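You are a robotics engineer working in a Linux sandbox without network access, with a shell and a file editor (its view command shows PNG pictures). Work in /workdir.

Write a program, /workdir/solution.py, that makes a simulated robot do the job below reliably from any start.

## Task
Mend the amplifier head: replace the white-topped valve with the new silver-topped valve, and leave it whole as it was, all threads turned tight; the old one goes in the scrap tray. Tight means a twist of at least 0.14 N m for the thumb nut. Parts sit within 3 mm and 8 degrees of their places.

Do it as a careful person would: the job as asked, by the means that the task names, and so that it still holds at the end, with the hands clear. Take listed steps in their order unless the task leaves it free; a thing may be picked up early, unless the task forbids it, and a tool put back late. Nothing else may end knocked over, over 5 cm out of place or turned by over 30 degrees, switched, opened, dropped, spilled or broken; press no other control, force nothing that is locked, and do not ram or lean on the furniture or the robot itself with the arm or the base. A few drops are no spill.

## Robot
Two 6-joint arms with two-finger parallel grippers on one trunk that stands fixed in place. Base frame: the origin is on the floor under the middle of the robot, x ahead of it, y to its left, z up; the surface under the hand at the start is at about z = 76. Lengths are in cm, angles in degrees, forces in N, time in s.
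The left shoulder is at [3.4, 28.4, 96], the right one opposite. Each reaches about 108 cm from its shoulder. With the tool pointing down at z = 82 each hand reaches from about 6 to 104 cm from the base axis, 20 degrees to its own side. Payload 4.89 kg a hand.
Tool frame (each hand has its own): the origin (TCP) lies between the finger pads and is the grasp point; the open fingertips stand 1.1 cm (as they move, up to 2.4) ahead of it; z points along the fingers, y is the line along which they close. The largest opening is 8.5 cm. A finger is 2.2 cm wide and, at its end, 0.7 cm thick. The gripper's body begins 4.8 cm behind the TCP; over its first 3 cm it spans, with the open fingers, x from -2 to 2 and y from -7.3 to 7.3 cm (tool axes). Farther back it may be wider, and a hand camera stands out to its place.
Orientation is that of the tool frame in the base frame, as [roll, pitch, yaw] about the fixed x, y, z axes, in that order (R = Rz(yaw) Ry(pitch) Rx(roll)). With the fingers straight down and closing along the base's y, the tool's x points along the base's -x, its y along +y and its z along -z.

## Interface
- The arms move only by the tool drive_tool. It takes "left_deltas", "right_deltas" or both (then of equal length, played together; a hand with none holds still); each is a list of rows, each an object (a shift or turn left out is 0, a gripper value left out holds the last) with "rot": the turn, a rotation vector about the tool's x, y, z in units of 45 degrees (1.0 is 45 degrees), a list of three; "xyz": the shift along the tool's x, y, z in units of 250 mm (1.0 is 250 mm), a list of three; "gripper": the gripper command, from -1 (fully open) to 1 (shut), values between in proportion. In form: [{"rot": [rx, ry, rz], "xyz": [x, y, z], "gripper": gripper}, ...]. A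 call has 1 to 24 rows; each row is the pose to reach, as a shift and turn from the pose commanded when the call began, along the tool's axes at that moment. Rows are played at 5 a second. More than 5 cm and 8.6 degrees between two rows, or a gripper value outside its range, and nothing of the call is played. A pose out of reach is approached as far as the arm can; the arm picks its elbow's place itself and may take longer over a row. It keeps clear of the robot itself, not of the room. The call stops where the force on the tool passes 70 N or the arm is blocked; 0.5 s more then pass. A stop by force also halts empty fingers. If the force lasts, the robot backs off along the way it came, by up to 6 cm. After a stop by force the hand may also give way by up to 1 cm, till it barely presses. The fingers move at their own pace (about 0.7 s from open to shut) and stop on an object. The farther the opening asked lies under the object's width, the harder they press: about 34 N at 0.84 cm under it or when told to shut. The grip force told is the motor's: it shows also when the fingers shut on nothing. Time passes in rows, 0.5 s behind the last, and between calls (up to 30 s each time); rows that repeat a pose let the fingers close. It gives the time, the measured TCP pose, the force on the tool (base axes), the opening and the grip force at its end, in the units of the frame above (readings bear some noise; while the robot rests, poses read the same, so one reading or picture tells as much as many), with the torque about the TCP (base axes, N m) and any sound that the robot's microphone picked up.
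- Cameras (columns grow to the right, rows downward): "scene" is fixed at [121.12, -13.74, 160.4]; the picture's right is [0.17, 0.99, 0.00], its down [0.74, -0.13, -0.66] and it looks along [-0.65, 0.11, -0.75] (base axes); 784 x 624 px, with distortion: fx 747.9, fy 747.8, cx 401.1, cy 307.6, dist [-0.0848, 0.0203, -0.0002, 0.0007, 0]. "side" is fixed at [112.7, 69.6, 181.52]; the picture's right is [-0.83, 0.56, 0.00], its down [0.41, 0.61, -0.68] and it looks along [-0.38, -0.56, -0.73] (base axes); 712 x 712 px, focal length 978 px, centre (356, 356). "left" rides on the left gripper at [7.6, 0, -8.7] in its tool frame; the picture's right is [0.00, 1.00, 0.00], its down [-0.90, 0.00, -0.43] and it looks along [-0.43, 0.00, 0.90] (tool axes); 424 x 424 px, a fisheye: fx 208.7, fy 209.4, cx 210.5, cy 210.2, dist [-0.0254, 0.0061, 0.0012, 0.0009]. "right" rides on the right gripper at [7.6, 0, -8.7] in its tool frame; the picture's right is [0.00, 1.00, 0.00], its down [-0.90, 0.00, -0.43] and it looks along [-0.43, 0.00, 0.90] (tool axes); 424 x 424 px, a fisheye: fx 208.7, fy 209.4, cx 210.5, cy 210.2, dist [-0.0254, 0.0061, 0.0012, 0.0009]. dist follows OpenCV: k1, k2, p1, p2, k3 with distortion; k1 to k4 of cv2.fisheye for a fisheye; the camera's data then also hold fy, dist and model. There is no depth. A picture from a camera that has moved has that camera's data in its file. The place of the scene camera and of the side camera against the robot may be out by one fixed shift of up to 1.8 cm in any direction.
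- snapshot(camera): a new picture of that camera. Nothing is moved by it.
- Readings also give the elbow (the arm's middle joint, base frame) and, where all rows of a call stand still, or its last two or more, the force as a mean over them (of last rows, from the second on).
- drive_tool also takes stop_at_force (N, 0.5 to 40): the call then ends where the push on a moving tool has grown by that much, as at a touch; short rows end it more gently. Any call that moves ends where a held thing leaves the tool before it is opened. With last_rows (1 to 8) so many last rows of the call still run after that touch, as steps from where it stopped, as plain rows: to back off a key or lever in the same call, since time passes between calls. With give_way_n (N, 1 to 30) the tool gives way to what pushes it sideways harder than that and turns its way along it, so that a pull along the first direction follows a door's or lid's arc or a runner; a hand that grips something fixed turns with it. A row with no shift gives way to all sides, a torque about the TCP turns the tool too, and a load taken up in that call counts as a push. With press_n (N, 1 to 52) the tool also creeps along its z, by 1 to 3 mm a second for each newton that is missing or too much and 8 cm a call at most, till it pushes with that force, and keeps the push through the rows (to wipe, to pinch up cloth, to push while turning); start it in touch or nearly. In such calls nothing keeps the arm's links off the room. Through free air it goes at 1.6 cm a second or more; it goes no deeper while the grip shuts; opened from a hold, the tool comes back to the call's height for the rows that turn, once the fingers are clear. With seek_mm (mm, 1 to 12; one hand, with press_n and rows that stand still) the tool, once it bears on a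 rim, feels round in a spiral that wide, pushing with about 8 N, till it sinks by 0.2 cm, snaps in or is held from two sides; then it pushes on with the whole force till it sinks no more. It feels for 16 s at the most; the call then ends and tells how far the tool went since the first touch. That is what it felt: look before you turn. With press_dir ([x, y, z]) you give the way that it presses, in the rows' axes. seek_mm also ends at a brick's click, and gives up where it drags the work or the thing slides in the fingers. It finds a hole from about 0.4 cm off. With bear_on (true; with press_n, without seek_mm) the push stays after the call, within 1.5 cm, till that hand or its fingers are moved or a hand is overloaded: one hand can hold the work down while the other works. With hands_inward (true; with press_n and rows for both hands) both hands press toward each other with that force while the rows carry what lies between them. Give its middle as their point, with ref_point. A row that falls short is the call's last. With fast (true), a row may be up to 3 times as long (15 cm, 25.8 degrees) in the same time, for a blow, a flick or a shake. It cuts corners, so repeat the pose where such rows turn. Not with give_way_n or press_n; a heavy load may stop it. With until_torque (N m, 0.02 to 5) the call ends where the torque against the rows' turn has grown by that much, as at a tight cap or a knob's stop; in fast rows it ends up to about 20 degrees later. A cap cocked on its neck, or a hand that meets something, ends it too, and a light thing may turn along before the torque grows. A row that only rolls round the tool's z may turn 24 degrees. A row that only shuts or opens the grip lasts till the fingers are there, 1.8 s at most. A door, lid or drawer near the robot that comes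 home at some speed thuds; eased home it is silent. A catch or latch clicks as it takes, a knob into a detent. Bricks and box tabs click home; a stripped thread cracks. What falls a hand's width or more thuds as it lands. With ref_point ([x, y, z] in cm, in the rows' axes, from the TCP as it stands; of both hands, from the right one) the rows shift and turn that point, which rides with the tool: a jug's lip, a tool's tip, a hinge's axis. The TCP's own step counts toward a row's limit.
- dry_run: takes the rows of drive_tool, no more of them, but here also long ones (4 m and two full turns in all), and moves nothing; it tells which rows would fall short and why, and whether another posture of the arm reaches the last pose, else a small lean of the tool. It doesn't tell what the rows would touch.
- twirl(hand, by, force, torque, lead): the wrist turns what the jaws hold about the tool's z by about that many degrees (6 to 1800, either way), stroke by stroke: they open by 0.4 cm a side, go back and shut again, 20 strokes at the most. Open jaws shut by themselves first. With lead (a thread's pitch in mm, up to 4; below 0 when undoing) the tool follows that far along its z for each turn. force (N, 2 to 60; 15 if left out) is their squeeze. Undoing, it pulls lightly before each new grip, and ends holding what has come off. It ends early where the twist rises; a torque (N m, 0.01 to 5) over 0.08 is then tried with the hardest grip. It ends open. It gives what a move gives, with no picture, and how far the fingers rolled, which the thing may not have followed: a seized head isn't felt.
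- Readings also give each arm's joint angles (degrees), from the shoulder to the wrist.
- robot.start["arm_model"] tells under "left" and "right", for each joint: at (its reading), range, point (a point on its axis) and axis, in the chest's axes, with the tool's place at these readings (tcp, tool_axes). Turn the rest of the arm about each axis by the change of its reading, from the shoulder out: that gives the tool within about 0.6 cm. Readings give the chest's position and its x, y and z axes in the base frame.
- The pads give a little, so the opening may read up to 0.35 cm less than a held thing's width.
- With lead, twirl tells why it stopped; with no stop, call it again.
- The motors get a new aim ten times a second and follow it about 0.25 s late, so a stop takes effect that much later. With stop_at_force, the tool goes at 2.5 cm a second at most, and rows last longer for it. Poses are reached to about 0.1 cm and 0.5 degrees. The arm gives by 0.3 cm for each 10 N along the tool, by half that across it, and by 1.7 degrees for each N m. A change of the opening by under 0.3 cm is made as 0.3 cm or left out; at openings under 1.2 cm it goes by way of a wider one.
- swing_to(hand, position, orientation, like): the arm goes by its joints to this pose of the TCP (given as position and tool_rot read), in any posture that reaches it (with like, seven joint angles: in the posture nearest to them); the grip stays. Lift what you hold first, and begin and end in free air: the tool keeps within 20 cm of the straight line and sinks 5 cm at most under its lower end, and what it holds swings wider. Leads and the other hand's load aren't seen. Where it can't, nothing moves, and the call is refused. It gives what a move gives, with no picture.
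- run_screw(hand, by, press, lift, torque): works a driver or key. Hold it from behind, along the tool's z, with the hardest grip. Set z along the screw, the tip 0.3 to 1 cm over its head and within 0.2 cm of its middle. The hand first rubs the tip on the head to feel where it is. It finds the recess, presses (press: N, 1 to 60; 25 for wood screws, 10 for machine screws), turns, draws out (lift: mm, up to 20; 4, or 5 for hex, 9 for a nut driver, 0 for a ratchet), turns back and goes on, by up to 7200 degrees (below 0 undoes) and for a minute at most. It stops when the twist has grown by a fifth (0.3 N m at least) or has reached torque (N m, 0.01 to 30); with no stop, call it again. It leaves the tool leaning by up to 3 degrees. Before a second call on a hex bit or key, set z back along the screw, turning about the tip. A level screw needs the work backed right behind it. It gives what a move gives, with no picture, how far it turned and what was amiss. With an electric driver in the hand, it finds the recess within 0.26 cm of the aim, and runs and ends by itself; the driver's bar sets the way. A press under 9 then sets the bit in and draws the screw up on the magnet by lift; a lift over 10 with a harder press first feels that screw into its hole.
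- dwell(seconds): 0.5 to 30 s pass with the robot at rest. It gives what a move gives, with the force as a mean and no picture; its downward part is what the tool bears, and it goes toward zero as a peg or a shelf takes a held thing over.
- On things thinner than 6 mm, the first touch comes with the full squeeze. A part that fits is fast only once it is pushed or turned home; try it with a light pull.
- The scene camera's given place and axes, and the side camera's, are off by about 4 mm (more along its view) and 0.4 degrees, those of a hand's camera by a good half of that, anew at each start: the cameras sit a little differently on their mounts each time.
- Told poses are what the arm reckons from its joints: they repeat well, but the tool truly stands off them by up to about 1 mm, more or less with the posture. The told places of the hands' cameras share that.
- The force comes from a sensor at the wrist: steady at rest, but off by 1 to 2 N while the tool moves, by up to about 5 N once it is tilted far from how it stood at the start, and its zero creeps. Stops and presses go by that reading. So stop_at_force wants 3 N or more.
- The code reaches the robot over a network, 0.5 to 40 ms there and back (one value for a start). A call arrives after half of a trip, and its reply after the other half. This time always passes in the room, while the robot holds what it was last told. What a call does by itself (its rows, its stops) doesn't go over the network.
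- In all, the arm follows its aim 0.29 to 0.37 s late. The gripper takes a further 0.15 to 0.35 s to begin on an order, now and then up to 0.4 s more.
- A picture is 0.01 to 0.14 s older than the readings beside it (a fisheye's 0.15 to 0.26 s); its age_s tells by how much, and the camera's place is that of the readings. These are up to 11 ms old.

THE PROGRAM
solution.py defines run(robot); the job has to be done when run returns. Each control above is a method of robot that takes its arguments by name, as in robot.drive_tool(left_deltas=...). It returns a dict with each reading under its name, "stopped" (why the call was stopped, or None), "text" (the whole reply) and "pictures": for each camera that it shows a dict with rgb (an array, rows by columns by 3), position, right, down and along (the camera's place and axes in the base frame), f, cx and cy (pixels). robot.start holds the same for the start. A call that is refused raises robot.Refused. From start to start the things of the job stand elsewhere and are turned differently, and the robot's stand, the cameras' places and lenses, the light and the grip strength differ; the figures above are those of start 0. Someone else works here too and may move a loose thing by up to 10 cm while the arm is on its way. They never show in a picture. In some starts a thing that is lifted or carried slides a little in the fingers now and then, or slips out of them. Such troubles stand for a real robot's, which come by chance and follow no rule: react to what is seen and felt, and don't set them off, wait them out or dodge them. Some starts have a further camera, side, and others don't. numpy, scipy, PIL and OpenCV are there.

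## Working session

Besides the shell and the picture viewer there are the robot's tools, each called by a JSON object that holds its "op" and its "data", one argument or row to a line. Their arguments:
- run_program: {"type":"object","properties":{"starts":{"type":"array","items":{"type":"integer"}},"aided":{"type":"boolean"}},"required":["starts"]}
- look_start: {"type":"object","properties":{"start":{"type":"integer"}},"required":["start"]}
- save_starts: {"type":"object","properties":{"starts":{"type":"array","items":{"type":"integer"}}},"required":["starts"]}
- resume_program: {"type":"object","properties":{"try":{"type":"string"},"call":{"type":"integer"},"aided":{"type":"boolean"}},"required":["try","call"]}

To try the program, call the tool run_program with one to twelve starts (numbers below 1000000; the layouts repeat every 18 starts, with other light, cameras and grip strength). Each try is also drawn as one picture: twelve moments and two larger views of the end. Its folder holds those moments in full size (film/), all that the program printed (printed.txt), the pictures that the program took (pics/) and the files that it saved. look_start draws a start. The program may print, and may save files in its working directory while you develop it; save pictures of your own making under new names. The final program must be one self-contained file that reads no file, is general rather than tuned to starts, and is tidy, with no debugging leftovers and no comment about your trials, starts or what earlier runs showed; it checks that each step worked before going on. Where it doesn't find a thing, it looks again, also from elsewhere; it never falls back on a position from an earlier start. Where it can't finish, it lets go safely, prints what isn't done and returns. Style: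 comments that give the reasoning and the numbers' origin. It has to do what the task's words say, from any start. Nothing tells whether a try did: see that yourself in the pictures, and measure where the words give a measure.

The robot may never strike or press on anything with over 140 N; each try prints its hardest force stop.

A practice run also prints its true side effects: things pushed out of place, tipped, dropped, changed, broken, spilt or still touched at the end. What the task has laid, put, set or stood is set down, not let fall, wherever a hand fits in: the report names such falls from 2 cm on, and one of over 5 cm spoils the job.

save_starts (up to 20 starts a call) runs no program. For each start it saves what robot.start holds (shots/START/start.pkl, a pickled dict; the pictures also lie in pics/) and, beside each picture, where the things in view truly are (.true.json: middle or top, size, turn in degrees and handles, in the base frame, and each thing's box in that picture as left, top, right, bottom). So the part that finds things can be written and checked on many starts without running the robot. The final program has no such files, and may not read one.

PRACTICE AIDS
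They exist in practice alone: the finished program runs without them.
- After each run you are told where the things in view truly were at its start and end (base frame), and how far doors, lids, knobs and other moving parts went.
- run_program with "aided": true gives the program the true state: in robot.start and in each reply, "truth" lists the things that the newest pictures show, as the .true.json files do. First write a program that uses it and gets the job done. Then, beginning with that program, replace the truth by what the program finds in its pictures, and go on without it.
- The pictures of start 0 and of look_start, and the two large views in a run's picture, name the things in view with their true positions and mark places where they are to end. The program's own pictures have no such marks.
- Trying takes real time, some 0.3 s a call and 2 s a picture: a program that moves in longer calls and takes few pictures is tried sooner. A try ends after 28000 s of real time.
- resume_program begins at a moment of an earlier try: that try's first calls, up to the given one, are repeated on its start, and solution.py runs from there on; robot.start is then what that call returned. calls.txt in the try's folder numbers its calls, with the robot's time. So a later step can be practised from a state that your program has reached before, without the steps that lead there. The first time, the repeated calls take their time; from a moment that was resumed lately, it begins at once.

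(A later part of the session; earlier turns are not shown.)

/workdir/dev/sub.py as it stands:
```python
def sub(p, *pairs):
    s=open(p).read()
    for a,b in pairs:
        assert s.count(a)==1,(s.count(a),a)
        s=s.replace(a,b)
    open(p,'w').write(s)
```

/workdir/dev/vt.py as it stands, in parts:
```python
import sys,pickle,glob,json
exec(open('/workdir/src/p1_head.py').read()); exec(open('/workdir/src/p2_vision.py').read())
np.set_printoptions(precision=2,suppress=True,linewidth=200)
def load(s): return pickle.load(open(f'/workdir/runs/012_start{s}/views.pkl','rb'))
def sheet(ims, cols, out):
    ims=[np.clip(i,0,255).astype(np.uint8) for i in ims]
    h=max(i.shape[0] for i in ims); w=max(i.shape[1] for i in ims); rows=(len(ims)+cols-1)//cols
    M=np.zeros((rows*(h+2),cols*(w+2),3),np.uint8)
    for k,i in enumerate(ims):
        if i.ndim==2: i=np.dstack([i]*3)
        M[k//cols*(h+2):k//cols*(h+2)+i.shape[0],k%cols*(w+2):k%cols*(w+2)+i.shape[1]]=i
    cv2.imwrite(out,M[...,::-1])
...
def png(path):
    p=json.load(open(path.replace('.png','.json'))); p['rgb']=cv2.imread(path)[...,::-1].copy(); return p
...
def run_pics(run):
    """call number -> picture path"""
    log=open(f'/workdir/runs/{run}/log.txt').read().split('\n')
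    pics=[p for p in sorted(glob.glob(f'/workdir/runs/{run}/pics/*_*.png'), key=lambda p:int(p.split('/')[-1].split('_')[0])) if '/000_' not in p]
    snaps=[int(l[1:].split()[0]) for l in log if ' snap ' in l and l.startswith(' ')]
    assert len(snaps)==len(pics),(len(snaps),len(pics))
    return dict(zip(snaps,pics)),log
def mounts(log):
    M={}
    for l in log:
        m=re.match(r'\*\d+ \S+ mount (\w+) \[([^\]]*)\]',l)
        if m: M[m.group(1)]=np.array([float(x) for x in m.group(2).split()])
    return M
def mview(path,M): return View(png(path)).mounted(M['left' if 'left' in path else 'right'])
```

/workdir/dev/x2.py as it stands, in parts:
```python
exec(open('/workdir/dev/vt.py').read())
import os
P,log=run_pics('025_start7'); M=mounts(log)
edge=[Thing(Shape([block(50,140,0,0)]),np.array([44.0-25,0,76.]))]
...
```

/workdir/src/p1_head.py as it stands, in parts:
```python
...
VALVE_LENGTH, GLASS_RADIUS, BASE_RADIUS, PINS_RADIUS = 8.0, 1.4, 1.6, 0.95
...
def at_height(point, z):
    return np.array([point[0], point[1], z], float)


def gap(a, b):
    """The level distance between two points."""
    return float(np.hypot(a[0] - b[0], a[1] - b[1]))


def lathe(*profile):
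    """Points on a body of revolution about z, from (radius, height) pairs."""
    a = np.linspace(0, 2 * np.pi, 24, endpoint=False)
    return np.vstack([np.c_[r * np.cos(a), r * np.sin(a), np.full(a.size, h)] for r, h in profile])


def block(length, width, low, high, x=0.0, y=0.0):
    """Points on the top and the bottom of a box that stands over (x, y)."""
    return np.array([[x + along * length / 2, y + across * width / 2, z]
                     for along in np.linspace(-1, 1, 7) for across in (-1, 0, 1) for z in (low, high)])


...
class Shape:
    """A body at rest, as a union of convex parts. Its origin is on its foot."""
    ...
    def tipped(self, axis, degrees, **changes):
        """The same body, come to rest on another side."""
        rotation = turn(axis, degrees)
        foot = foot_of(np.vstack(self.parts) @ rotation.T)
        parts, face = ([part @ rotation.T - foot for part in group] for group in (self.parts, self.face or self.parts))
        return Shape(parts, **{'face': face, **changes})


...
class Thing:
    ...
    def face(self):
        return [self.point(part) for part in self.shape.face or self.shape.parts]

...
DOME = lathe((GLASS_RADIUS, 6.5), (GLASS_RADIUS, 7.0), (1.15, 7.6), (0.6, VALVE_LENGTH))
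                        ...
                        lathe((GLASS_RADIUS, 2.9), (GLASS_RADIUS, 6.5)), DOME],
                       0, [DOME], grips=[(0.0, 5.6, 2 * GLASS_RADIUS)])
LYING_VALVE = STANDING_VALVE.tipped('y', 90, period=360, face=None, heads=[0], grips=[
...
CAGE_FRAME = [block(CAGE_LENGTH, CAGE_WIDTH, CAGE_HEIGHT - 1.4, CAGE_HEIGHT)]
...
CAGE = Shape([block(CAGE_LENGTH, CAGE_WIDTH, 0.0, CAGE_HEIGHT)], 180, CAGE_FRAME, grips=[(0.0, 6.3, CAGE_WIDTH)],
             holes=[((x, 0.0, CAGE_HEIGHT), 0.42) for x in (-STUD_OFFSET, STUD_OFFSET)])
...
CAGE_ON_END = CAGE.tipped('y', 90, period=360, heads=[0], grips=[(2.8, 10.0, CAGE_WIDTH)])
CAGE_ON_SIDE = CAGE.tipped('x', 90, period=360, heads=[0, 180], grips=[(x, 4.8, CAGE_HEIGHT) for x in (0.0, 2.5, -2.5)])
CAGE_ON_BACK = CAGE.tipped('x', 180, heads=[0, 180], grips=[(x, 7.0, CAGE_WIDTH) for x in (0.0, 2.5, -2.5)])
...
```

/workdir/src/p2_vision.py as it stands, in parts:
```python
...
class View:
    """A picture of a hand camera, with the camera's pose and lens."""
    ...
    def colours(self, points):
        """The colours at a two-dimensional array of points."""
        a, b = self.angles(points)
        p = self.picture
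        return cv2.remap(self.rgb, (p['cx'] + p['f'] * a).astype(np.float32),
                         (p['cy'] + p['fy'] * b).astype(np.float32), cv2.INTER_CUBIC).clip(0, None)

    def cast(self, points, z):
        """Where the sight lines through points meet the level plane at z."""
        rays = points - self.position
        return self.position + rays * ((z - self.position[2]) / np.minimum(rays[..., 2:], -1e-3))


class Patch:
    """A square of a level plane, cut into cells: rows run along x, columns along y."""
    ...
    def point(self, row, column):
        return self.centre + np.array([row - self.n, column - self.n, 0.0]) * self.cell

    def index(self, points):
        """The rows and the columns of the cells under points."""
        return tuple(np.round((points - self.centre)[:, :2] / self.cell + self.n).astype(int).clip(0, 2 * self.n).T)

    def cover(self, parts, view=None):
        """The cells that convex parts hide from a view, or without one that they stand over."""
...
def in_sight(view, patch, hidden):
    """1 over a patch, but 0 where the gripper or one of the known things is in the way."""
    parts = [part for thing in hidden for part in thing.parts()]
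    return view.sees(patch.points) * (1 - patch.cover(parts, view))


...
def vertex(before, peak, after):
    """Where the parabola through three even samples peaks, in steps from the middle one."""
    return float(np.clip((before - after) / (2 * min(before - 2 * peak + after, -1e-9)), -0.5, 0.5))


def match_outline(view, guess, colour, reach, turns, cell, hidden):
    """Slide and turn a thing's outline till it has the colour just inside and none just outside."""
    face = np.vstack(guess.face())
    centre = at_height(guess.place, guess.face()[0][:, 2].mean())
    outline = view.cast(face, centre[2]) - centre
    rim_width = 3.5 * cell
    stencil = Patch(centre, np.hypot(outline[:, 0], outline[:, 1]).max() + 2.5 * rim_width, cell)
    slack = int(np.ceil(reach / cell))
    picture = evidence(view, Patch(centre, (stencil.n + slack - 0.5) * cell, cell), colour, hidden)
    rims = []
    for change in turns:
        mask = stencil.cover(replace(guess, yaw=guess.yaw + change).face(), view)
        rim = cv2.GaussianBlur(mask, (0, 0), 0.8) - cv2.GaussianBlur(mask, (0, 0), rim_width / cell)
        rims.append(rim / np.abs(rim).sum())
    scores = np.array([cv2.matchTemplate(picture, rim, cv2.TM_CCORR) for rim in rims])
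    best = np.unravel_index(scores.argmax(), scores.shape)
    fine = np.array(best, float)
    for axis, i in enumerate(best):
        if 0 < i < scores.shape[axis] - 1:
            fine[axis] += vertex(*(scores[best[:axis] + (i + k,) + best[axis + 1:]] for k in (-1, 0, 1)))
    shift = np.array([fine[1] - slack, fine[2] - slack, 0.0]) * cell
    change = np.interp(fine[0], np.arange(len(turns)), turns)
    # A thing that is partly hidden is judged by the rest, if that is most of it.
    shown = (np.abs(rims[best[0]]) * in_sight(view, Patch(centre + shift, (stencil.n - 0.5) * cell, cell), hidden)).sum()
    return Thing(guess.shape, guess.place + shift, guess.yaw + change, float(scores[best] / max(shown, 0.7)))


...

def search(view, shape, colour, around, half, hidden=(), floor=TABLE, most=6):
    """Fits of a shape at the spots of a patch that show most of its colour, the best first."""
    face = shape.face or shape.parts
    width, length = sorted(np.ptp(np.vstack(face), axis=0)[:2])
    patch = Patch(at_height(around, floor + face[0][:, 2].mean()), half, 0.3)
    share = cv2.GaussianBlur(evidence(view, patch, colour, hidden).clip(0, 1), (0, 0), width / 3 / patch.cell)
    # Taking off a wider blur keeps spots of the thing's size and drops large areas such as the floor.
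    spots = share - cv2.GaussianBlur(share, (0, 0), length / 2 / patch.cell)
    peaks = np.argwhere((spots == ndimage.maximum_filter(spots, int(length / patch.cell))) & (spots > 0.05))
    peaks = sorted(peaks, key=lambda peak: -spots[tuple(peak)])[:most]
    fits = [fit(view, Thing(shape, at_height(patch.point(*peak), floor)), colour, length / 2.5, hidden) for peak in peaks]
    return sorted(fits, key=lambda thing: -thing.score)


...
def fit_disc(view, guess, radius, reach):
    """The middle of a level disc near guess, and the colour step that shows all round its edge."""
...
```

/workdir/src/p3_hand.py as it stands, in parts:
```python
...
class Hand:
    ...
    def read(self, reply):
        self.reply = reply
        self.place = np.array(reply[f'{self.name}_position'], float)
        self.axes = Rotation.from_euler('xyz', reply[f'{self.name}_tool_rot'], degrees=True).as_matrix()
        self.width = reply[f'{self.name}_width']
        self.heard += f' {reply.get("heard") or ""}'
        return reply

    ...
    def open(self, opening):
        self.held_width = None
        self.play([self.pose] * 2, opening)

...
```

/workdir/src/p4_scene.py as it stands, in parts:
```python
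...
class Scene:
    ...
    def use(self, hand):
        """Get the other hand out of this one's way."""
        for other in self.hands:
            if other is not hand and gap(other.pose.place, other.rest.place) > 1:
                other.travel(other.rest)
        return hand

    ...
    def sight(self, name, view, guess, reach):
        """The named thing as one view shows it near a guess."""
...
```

View /workdir/dev/m1.png

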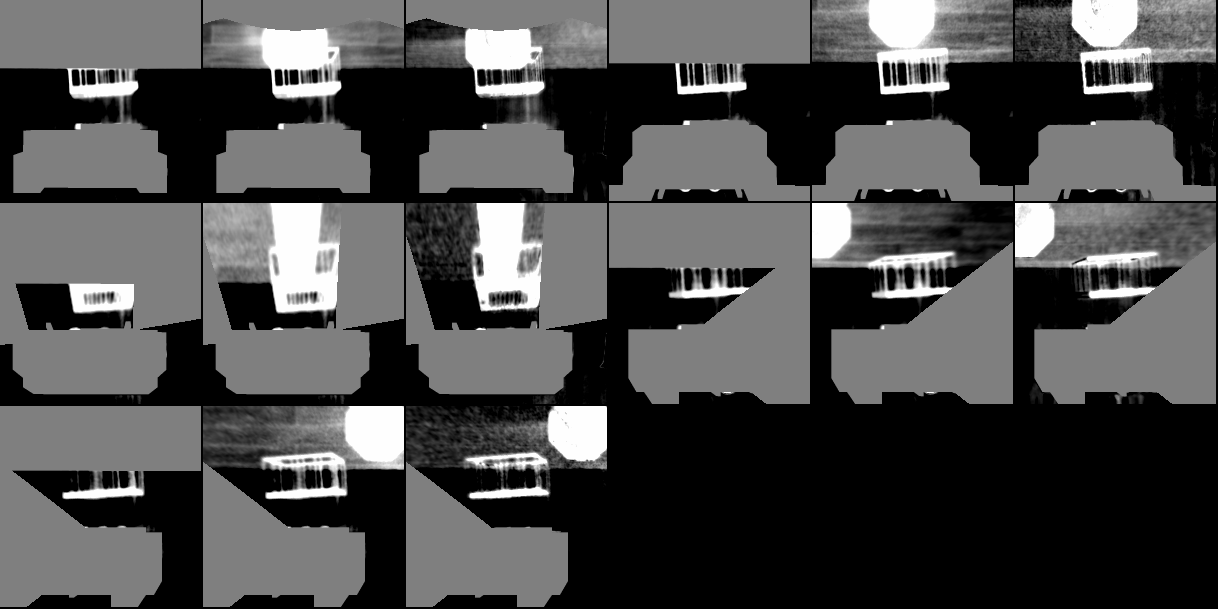

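```bash
cd /workdir; cat > /tmp/e.py <<'E'
exec(open('dev/sub.py').read())
s=open('src/p2_vision.py').read()
a=s.index('def match_outline'); b=s.index('def search(')
new='''def outline_scores(view, guess, colour, slack, turns, cell, hidden):
    """For each turn and shift of a thing: how well its outline has the colour just inside and none just
    outside (at most 1), and what share of the outline is in sight."""
    centre = at_height(guess.place, guess.face()[0][:, 2].mean())
    outline = view.cast(np.vstack(guess.face()), centre[2]) - centre
    stencil = Patch(centre, np.hypot(outline[:, 0], outline[:, 1]).max() + 9 * cell, cell)
    patch = Patch(centre, (stencil.n + slack - 0.5) * cell, cell)
    shown = in_sight(view, patch, hidden).astype(np.float32)
    picture = colour(view.colours(patch.points)).astype(np.float32) * shown
    scores = []
    for change in turns:
        mask = stencil.cover(replace(guess, yaw=guess.yaw + change).face(), view)
        rim = cv2.GaussianBlur(mask, (0, 0), 0.8) - cv2.GaussianBlur(mask, (0, 0), 3.5)
        rim /= np.abs(rim).sum()
        scores.append([cv2.matchTemplate(a, b, cv2.TM_CCORR) for a, b in ((picture, rim), (shown, np.abs(rim)))])
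    return np.swapaxes(scores, 0, 1)


def match_outline(views, guess, colour, reach, turns, cell, hidden):
    """Slide and turn a thing till its outline suits all the views best."""
    slack = int(np.ceil(reach / cell))
    scores, shown = np.mean([outline_scores(view, guess, colour, slack, turns, cell, hidden) for view in views], axis=0)
    best = np.unravel_index(scores.argmax(), scores.shape)
    fine = np.array(best, float)
    for axis, i in enumerate(best):
        if 0 < i < scores.shape[axis] - 1:
            fine[axis] += vertex(*(scores[best[:axis] + (i + k,) + best[axis + 1:]] for k in (-1, 0, 1)))
    shift = np.array([fine[1] - slack, fine[2] - slack, 0.0]) * cell
    change = np.interp(fine[0], np.arange(len(turns)), turns)
    # A thing that is partly hidden is judged by the rest, if that is most of it.
    return Thing(guess.shape, guess.place + shift, guess.yaw + change, float(scores[best] / max(shown[best], 0.7)))


def fit(views, guess, colour, reach=3.0, hidden=()):
    """The thing that lies within reach of a guess, turned any way: first roughly, then finely."""
    period = guess.shape.period
    rough = match_outline(views, guess, colour, reach, np.arange(0, max(period, 1), 7.5), 0.2, hidden)
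    fine = match_outline(views, rough, colour, 0.6, np.arange(-8, 9, 2) if period else [0], 0.08, hidden)
    if fine.shape.holes:                                 # the one most nearly under the camera
        middle, radius = min(((fine.point(local), radius) for local, radius in fine.shape.holes),
                             key=lambda hole: gap(hole[0], views[0].position))
        fine = replace(fine, place=fine.place + fit_disc(views[0], middle, radius, 0.4)[0] - middle)
    return replace(fine, score=rough.score)              # the rough score depends less on the sharpness


'''
s=s[:a]+new+s[b:]
s=s.replace("fits = [fit(view, Thing(shape","fits = [fit([view], Thing(shape")
open('src/p2_vision.py','w').write(s)
sub('src/p1_head.py',("0, [DOME], grips","0, [lathe((1.35, 7.2), (1.0, 7.8), (0.6, VALVE_LENGTH))], grips"))
E
python3 /tmp/e.py
cat > /tmp/a.py <<'E'
exec(open('dev/vt.py').read())
import time
P,log=run_pics('025_start7'); M=mounts(log)
st=pickle.load(open('runs/025_start7/state.pkl','rb'))
things={k:Thing(globals()[s],p,y) for k,(s,p,y) in st['things'].items()}
amp=things['chassis']
hid=[t for k,t in things.items() if k not in('cage','tray','holder') and 'nut' not in k]
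edge=[replace(amp, shape=Shape([block(140.0, 50.0, 0.0, 0.0, y=19.5 + 25.0)]))]
for ks in itertools.combinations([333,337,346,350],2):
    vs=[mview(P[k],M) for k in ks]
    for nm,col,h in (('grey+edge',is_grey,hid+edge),('grey',is_grey,hid)):
        out=[]; t=time.time()
        for sh in (CAGE,CAGE_ON_SIDE,CAGE_ON_END,CAGE_ON_BACK):
            f=fit(vs,Thing(sh,np.array([48.3,2.2,76])),col,6,h)
            out.append(f"{f.place[:2]} {f.yaw:.0f} {f.score:.2f}")
        print(ks,nm,' ;; '.join(out), round(time.time()-t,2))
E
python3 /tmp/a.py; grep -l "" runs/02[1-4]*/log.txt; ls runs/02[1-4]*/pics | head -80
```

```text
(333, 337) grey+edge [47.41  2.54] 94 0.33 ;; [46.34  2.27] 94 0.38 ;; [53.2   0.03] 179 0.22 ;; [47.27  2.87] 93 0.27 1.07
(333, 337) grey [44.21 -1.55] 6 0.22 ;; [46.34  2.23] 94 0.32 ;; [46.61 -0.64] 90 0.19 ;; [47.35  2.87] 93 0.13 1.08
(333, 346) grey+edge [47.29  2.53] 95 0.24 ;; [46.5   2.29] 95 0.34 ;; [53.31 -0.76] 182 0.18 ;; [47.58  2.93] 95 0.20 1.28
(333, 346) grey [43.16 -0.27] 93 0.23 ;; [46.5   2.26] 275 0.34 ;; [46.51  0.29] 172 0.18 ;; [48.44  3.05] 101 0.11 1.27
(333, 350) grey+edge [47.41  4.81] 94 0.24 ;; [46.22  2.33] 94 0.33 ;; [47.09  5.13] 95 0.19 ;; [47.37  2.97] 92 0.22 1.16
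(333, 350) grey [43.06  2.27] 97 0.19 ;; [46.22  2.28] 94 0.31 ;; [47.23  5.  ] 91 0.15 ;; [47.25  2.92] 93 0.13 1.16
(337, 346) grey+edge [47.44  2.36] 94 0.35 ;; [46.36  2.19] 94 0.38 ;; [52.2   4.03] 184 0.20 ;; [47.44  2.79] 95 0.26 1.2
(337, 346) grey [43.27 -1.96] 6 0.19 ;; [46.35  2.18] 274 0.41 ;; [47.51 -3.11] 278 0.19 ;; [47.49  2.81] 94 0.13 1.2
(337, 350) grey+edge [47.69  2.42] 93 0.36 ;; [46.2   2.21] 94 0.40 ;; [46.07  3.84] 8 0.22 ;; [47.31  2.71] 94 0.28 1.18
(337, 350) grey [47.52  4.16] 93 0.21 ;; [46.21  2.18] 94 0.39 ;; [46.07  5.96] 6 0.16 ;; [47.32  2.74] 93 0.18 1.16
(346, 350) grey+edge [46.63  5.23] 95 0.32 ;; [46.24  2.18] 94 0.33 ;; [47.3   2.95] 93 0.24 ;; [47.35  1.3 ] 98 0.20 1.38
(346, 350) grey [46.47  5.2 ] 96 0.22 ;; [46.06  2.16] 275 0.37 ;; [45.89  5.8 ] 187 0.23 ;; [47.58  1.35] 95 0.13 1.36
runs/021_start5/log.txt
runs/022_start0/log.txt
runs/023_start7/log.txt
runs/024_start5/log.txt
runs/021_start5/pics:
511_left.json
511_left.png
514_left.json
514_left.png
517_left.json
517_left.png
533_scene.json
533_scene.png
536_scene.json
536_scene.png
538_scene.json
538_scene.png
540_scene.json
540_scene.png
542_scene.json
542_scene.png
544_scene.json
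544_scene.png

runs/022_start0/pics:
000_left.json
000_left.png
000_right.json
000_right.png
000_scene.json
000_scene.png
000_side.json
000_side.png
008_left.json
008_left.png
010_left.json
010_left.png
013_left.json
013_left.png
015_left.json
015_left.png
017_left.json
017_left.png
019_left.json
019_left.png
021_left.json
021_left.png
023_left.json
023_left.png
026_left.json
026_left.png
028_left.json
028_left.png
030_left.json
030_left.png
032_left.json
032_left.png
034_left.json
034_left.png
036_left.json
036_left.png
039_left.json
039_left.png
041_left.json
041_left.png
043_left.json
043_left.png
045_left.json
045_left.png
047_left.json
047_left.png
049_left.json
049_left.png
052_left.json
052_left.png
054_left.json
054_left.png
056_left.json
056_left.png
058_left.json
058_left.png
060_left.json
060_left.png
062_left.json
```

```bash
cd /workdir; cat runs/023_start7/printed.txt | cut -c1-250 | head -30; ls runs/023_start7/pics | grep png | tr '\n' ' '; cat > /tmp/a.py <<'E'
exec(open('dev/vt.py').read())
P,log=run_pics('025_start7'); M=mounts(log)
print(P.keys())
def crop(k,x0,y0,x1,y1,s=4): return cv2.resize(png(P[k])['rgb'][y0:y1,x0:x1],None,fx=s,fy=s,interpolation=cv2.INTER_CUBIC)
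sheet([crop(337,160,55,300,150),crop(341,130,235,270,330),crop(315,110,130,320,330,2)],2,'dev/m1.png')
E
python3 /tmp/a.py
```

```text
5 [ 56. -22.  80.] -89.0 0
8 [ 56.2 -22.1  80. ] -88.0 0
8 [ 56.  -22.1  80. ] -85.0 0
11 [ 51.8 -21.7  78.8] -72.0 90
348_scene.png 356_scene.png 364_scene.png 372_scene.png 377_right.png 380_right.png 383_right.png dict_keys([4, 7, 10, 13, 16, 19, 22, 27, 30, 33, 36, 39, 44, 47, 51, 54, 58, 61, 64, 109, 161, 185, 189, 198, 202, 205, 208, 214, 219, 221, 230, 234, 239, 243, 252, 256, 260, 264, 269, 273, 282, 286, 290, 293, 298, 303, 311, 315, 320, 325, 333, 337, 341, 346, 350, 354, 358, 363, 366, 370])
```

View /workdir/dev/m1.png

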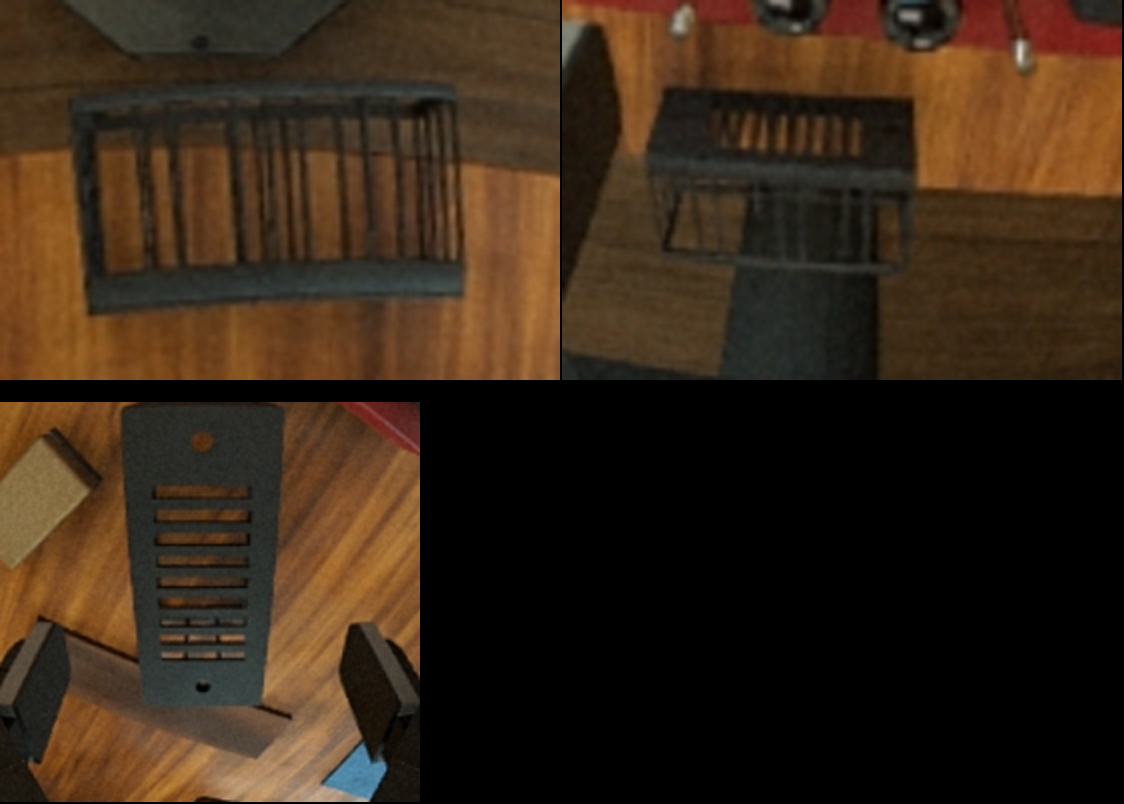

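```bash
cd /workdir; cat > /tmp/a.py <<'E'
exec(open('dev/vt.py').read())
P,log=run_pics('025_start7'); M=mounts(log)
vs=[mview(P[k],M) for k in (337,346,350)]
t=Thing(CAGE_ON_SIDE,np.array([46.3,2.2,76]),94)
# sample the upper long side (z=76+5.45) and the lower (z=76.15)
import matplotlib; matplotlib.use('Agg'); import matplotlib.pyplot as plt
fig,ax=plt.subplots(3,1,figsize=(12,9))
xs=np.linspace(-7.5,7.5,301); ys=np.linspace(-2,0,10)
for z,a in ((5.45,ax[0]),(0.15,ax[1])):
    for v in vs:
        g=np.stack(np.broadcast_arrays(xs[None,:],ys[:,None],z),-1)
        a.plot(xs,v.colours(t.point(g)).max(-1).mean(0))
    a.set_xticks(np.arange(-7,8)); a.grid()
zs=np.linspace(-1,7,161)
for v in vs:
  for x in (-6.55,6.55):
    g=np.stack(np.broadcast_arrays(x,ys[:,None],zs[None,:]),-1)
    ax[2].plot(zs,v.colours(t.point(g)).max(-1).mean(0))
plt.savefig('dev/m1.png')
E
python3 /tmp/a.py
```

```text
Traceback (most recent call last):
  File "/tmp/a.py", line 6, in <module>
    import matplotlib; matplotlib.use('Agg'); import matplotlib.pyplot as plt
    ^^^^^^^^^^^^^^^^^
ModuleNotFoundError: No module named 'matplotlib'
```

View /workdir/dev/m1.png

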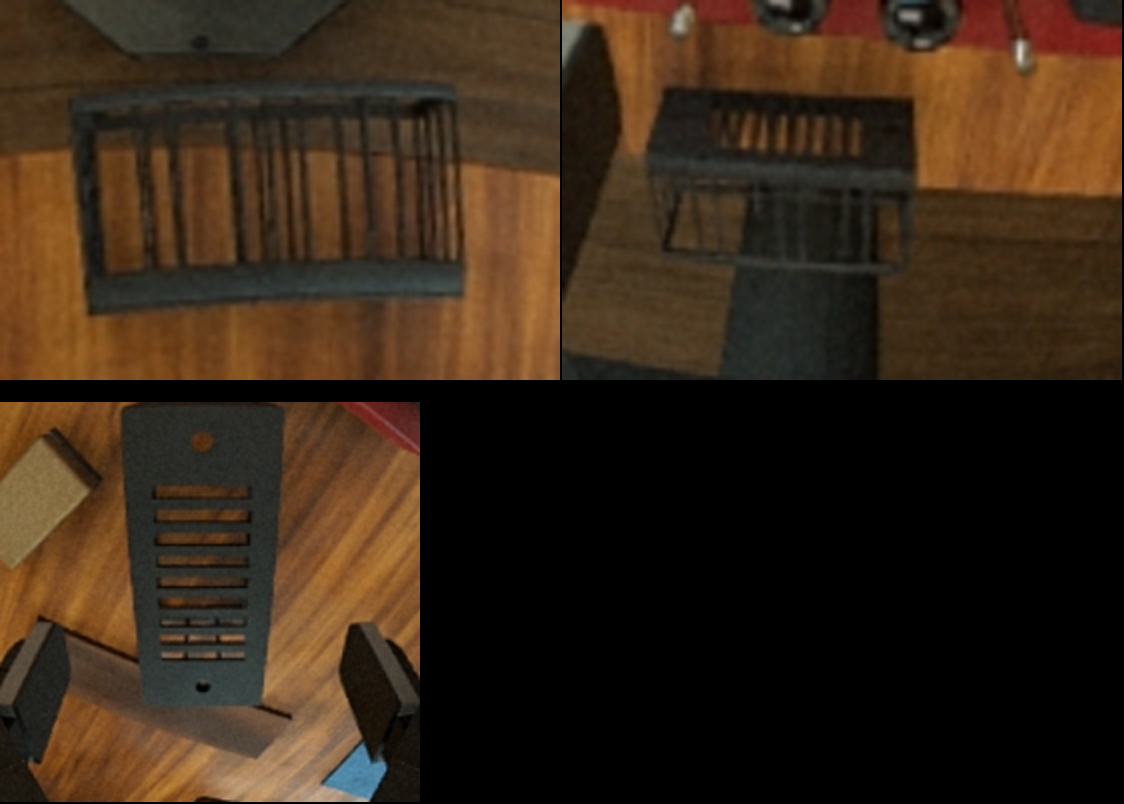

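```bash
cd /workdir; cat > /tmp/a.py <<'E'
exec(open('dev/vt.py').read())
P,log=run_pics('025_start7'); M=mounts(log)
vs=[mview(P[k],M) for k in (337,346,350)]
t=Thing(CAGE_ON_SIDE,np.array([46.3,2.2,76]),94)
xs=np.linspace(-8,8,641); ys=np.linspace(-2,0,60)
ims=[]
for z in (5.45,0.15):
    for v in vs:
        g=np.stack(np.broadcast_arrays(xs[None,:],ys[:,None],z),-1)
        im=v.colours(t.point(g))*1.5
        im[:8,::40]=(0,255,0); im[:14,320]=(255,255,255)
        ims.append(im)
zs=np.linspace(2.8-8,2.8+8,641)
for v in vs:
  for x in (-6.55,6.55):
    g=np.stack(np.broadcast_arrays(x,ys[:,None],zs[None,:]),-1)
    im=v.colours(t.point(g))*1.5; im[:8,::40]=(0,255,0); im[:14,320]=(255,255,255); ims.append(im)
sheet(ims,1,'dev/m1.png')
E
python3 /tmp/a.py
```

```text
(no output)
```

View /workdir/dev/m1.png

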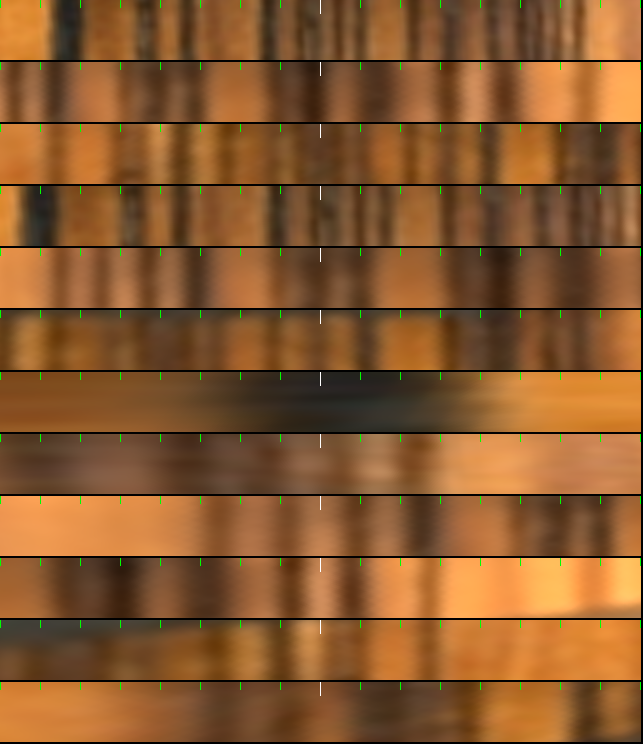

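```bash
cd /workdir; cat > /tmp/a.py <<'E'
exec(open('dev/vt.py').read())
import time
P,log=run_pics('025_start7'); M=mounts(log)
st=pickle.load(open('runs/025_start7/state.pkl','rb'))
things={k:Thing(globals()[s],p,y) for k,(s,p,y) in st['things'].items()}
amp=things['chassis']
hid=[t for k,t in things.items() if k not in('cage','tray','holder') and 'nut' not in k]
edge=[replace(amp, shape=Shape([block(140.0, 50.0, 0.0, 0.0, y=19.5 + 25.0)]))]
def shapes(w):
    F=list(CAGE_FRAME)
    if w:
      for one in(-1,1):
        F+=[block(w,w,0,8,x,one*2.65) for x in (0,1.1,-1.1,3.25,-3.25,4.3,-4.3)]+[block(w,w,0,8,one*6.55,y) for y in(.85,-.85)]
    C=replace(CAGE,face=F)
    return C,C.tipped('x',90,period=360),C.tipped('y',90,period=360),C.tipped('x',180)
R=[View(png(f'runs/023_start7/pics/{k}_right.png')) for k in (377,380,383)]
for w in (0,0.05,0.15):
  print('w',w)
  for ks in [(333,337),(337,346),(346,350),(337,346,350),(337,),'R','up']:
    vs=R if ks=='R' else [mview(P[315],M)] if ks=='up' else [mview(P[k],M) for k in ks]
    at=[51.8,-21.7,76] if ks=='R' else [78.5,6,76] if ks=='up' else [47.3,2.2,76]
    for nm,col,h in (('edge',is_grey,hid+edge),):
        out=[]; t=time.time()
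        for sh in shapes(w):
            f=fit(vs,Thing(sh,np.array(at)),col,4,h)
            out.append(f"{f.place[:2]} {f.yaw:.0f} {f.score:.2f}")
        print(ks,nm,' ;; '.join(out), round(time.time()-t,2))
E
python3 /tmp/a.py
```

```text
w 0
(333, 337) edge [46.79  2.46] 94 0.34 ;; [46.34  2.27] 94 0.40 ;; [46.93  2.31] 93 0.24 ;; [47.32  2.91] 93 0.29 1.01
(337, 346) edge [47.43  2.37] 94 0.34 ;; [46.36  2.19] 94 0.39 ;; [47.1  -0.74] 94 0.26 ;; [47.38  2.82] 95 0.31 1.2
(346, 350) edge [46.71  5.21] 94 0.28 ;; [46.27  2.18] 94 0.33 ;; [45.96  5.8 ] 187 0.25 ;; [47.31  1.29] 98 0.22 1.35
(337, 346, 350) edge [47.67  2.41] 94 0.30 ;; [46.27  2.18] 94 0.37 ;; [46.89  2.92] 92 0.21 ;; [47.31  2.86] 94 0.26 1.8
(337,) edge [47.53  2.38] 94 0.48 ;; [46.27  2.19] 94 0.45 ;; [46.96  2.32] 93 0.39 ;; [47.34  2.74] 93 0.37 0.48
R edge [ 50.78 -22.09] 107 0.14 ;; [ 51.55 -21.73] 287 0.33 ;; [ 52.14 -24.33] 108 0.11 ;; [ 51.76 -21.72] 109 0.14 1.63
up edge [78.52  5.89] 30 0.78 ;; [78.18  6.61] 210 0.18 ;; [76.68  6.96] 352 0.23 ;; [78.59  6.  ] 30 0.36 0.68
w 0.05
(333, 337) edge [46.78  2.47] 94 0.34 ;; [46.35  2.2 ] 94 0.46 ;; [47.11 -0.66] 93 0.29 ;; [47.31  2.9 ] 93 0.29 1.16
(337, 346) edge [47.42  2.36] 94 0.34 ;; [46.36  2.16] 94 0.43 ;; [47.31 -0.75] 98 0.33 ;; [47.38  2.81] 95 0.31 1.33
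(346, 350) edge [46.62  5.19] 95 0.30 ;; [46.27  2.19] 94 0.33 ;; [47.24  2.97] 95 0.26 ;; [47.29  1.33] 98 0.22 1.51
(337, 346, 350) edge [47.64  2.41] 94 0.31 ;; [46.27  2.16] 94 0.40 ;; [47.23 -0.67] 97 0.27 ;; [47.33  2.76] 94 0.26 2.07
(337,) edge [47.53  2.38] 94 0.48 ;; [46.28  2.13] 94 0.53 ;; [47.17 -0.66] 93 0.47 ;; [47.34  2.76] 93 0.37 0.57
R edge [ 51.84 -22.82] 108 0.15 ;; [ 51.56 -21.72] 287 0.32 ;; [ 51.95 -24.37] 108 0.13 ;; [ 51.77 -21.72] 109 0.15 1.91
up edge [78.52  5.89] 30 0.78 ;; [81.24  6.66] 30 0.19 ;; [75.    2.48] 39 0.23 ;; [78.59  6.  ] 30 0.40 0.79
w 0.15
(333, 337) edge [46.78  2.45] 94 0.35 ;; [46.36  2.2 ] 94 0.48 ;; [47.1  -0.66] 94 0.28 ;; [47.32  2.86] 93 0.29 1.22
(337, 346) edge [47.44  2.38] 94 0.34 ;; [46.36  2.16] 94 0.44 ;; [47.31 -0.75] 98 0.32 ;; [47.39  2.77] 95 0.30 1.39
(346, 350) edge [46.62  5.2 ] 95 0.31 ;; [46.33  2.2 ] 94 0.32 ;; [47.21  2.98] 96 0.27 ;; [47.23  4.7 ] 97 0.21 1.56
(337, 346, 350) edge [47.63  2.41] 94 0.32 ;; [46.29  2.15] 94 0.40 ;; [47.25 -0.65] 97 0.27 ;; [47.33  2.76] 94 0.26 2.04
(337,) edge [47.53  2.38] 94 0.48 ;; [46.28  2.13] 94 0.55 ;; [47.18 -0.65] 94 0.46 ;; [47.34  2.74] 93 0.37 0.56
R edge [ 51.8  -22.83] 108 0.16 ;; [ 51.56 -21.72] 287 0.30 ;; [ 52.86 -24.1 ] 105 0.15 ;; [ 51.78 -21.71] 109 0.14 1.91
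up edge [78.52  5.89] 30 0.78 ;; [81.26  6.66] 30 0.20 ;; [75.04  2.46] 39 0.25 ;; [78.59  6.  ] 30 0.44 0.76
```

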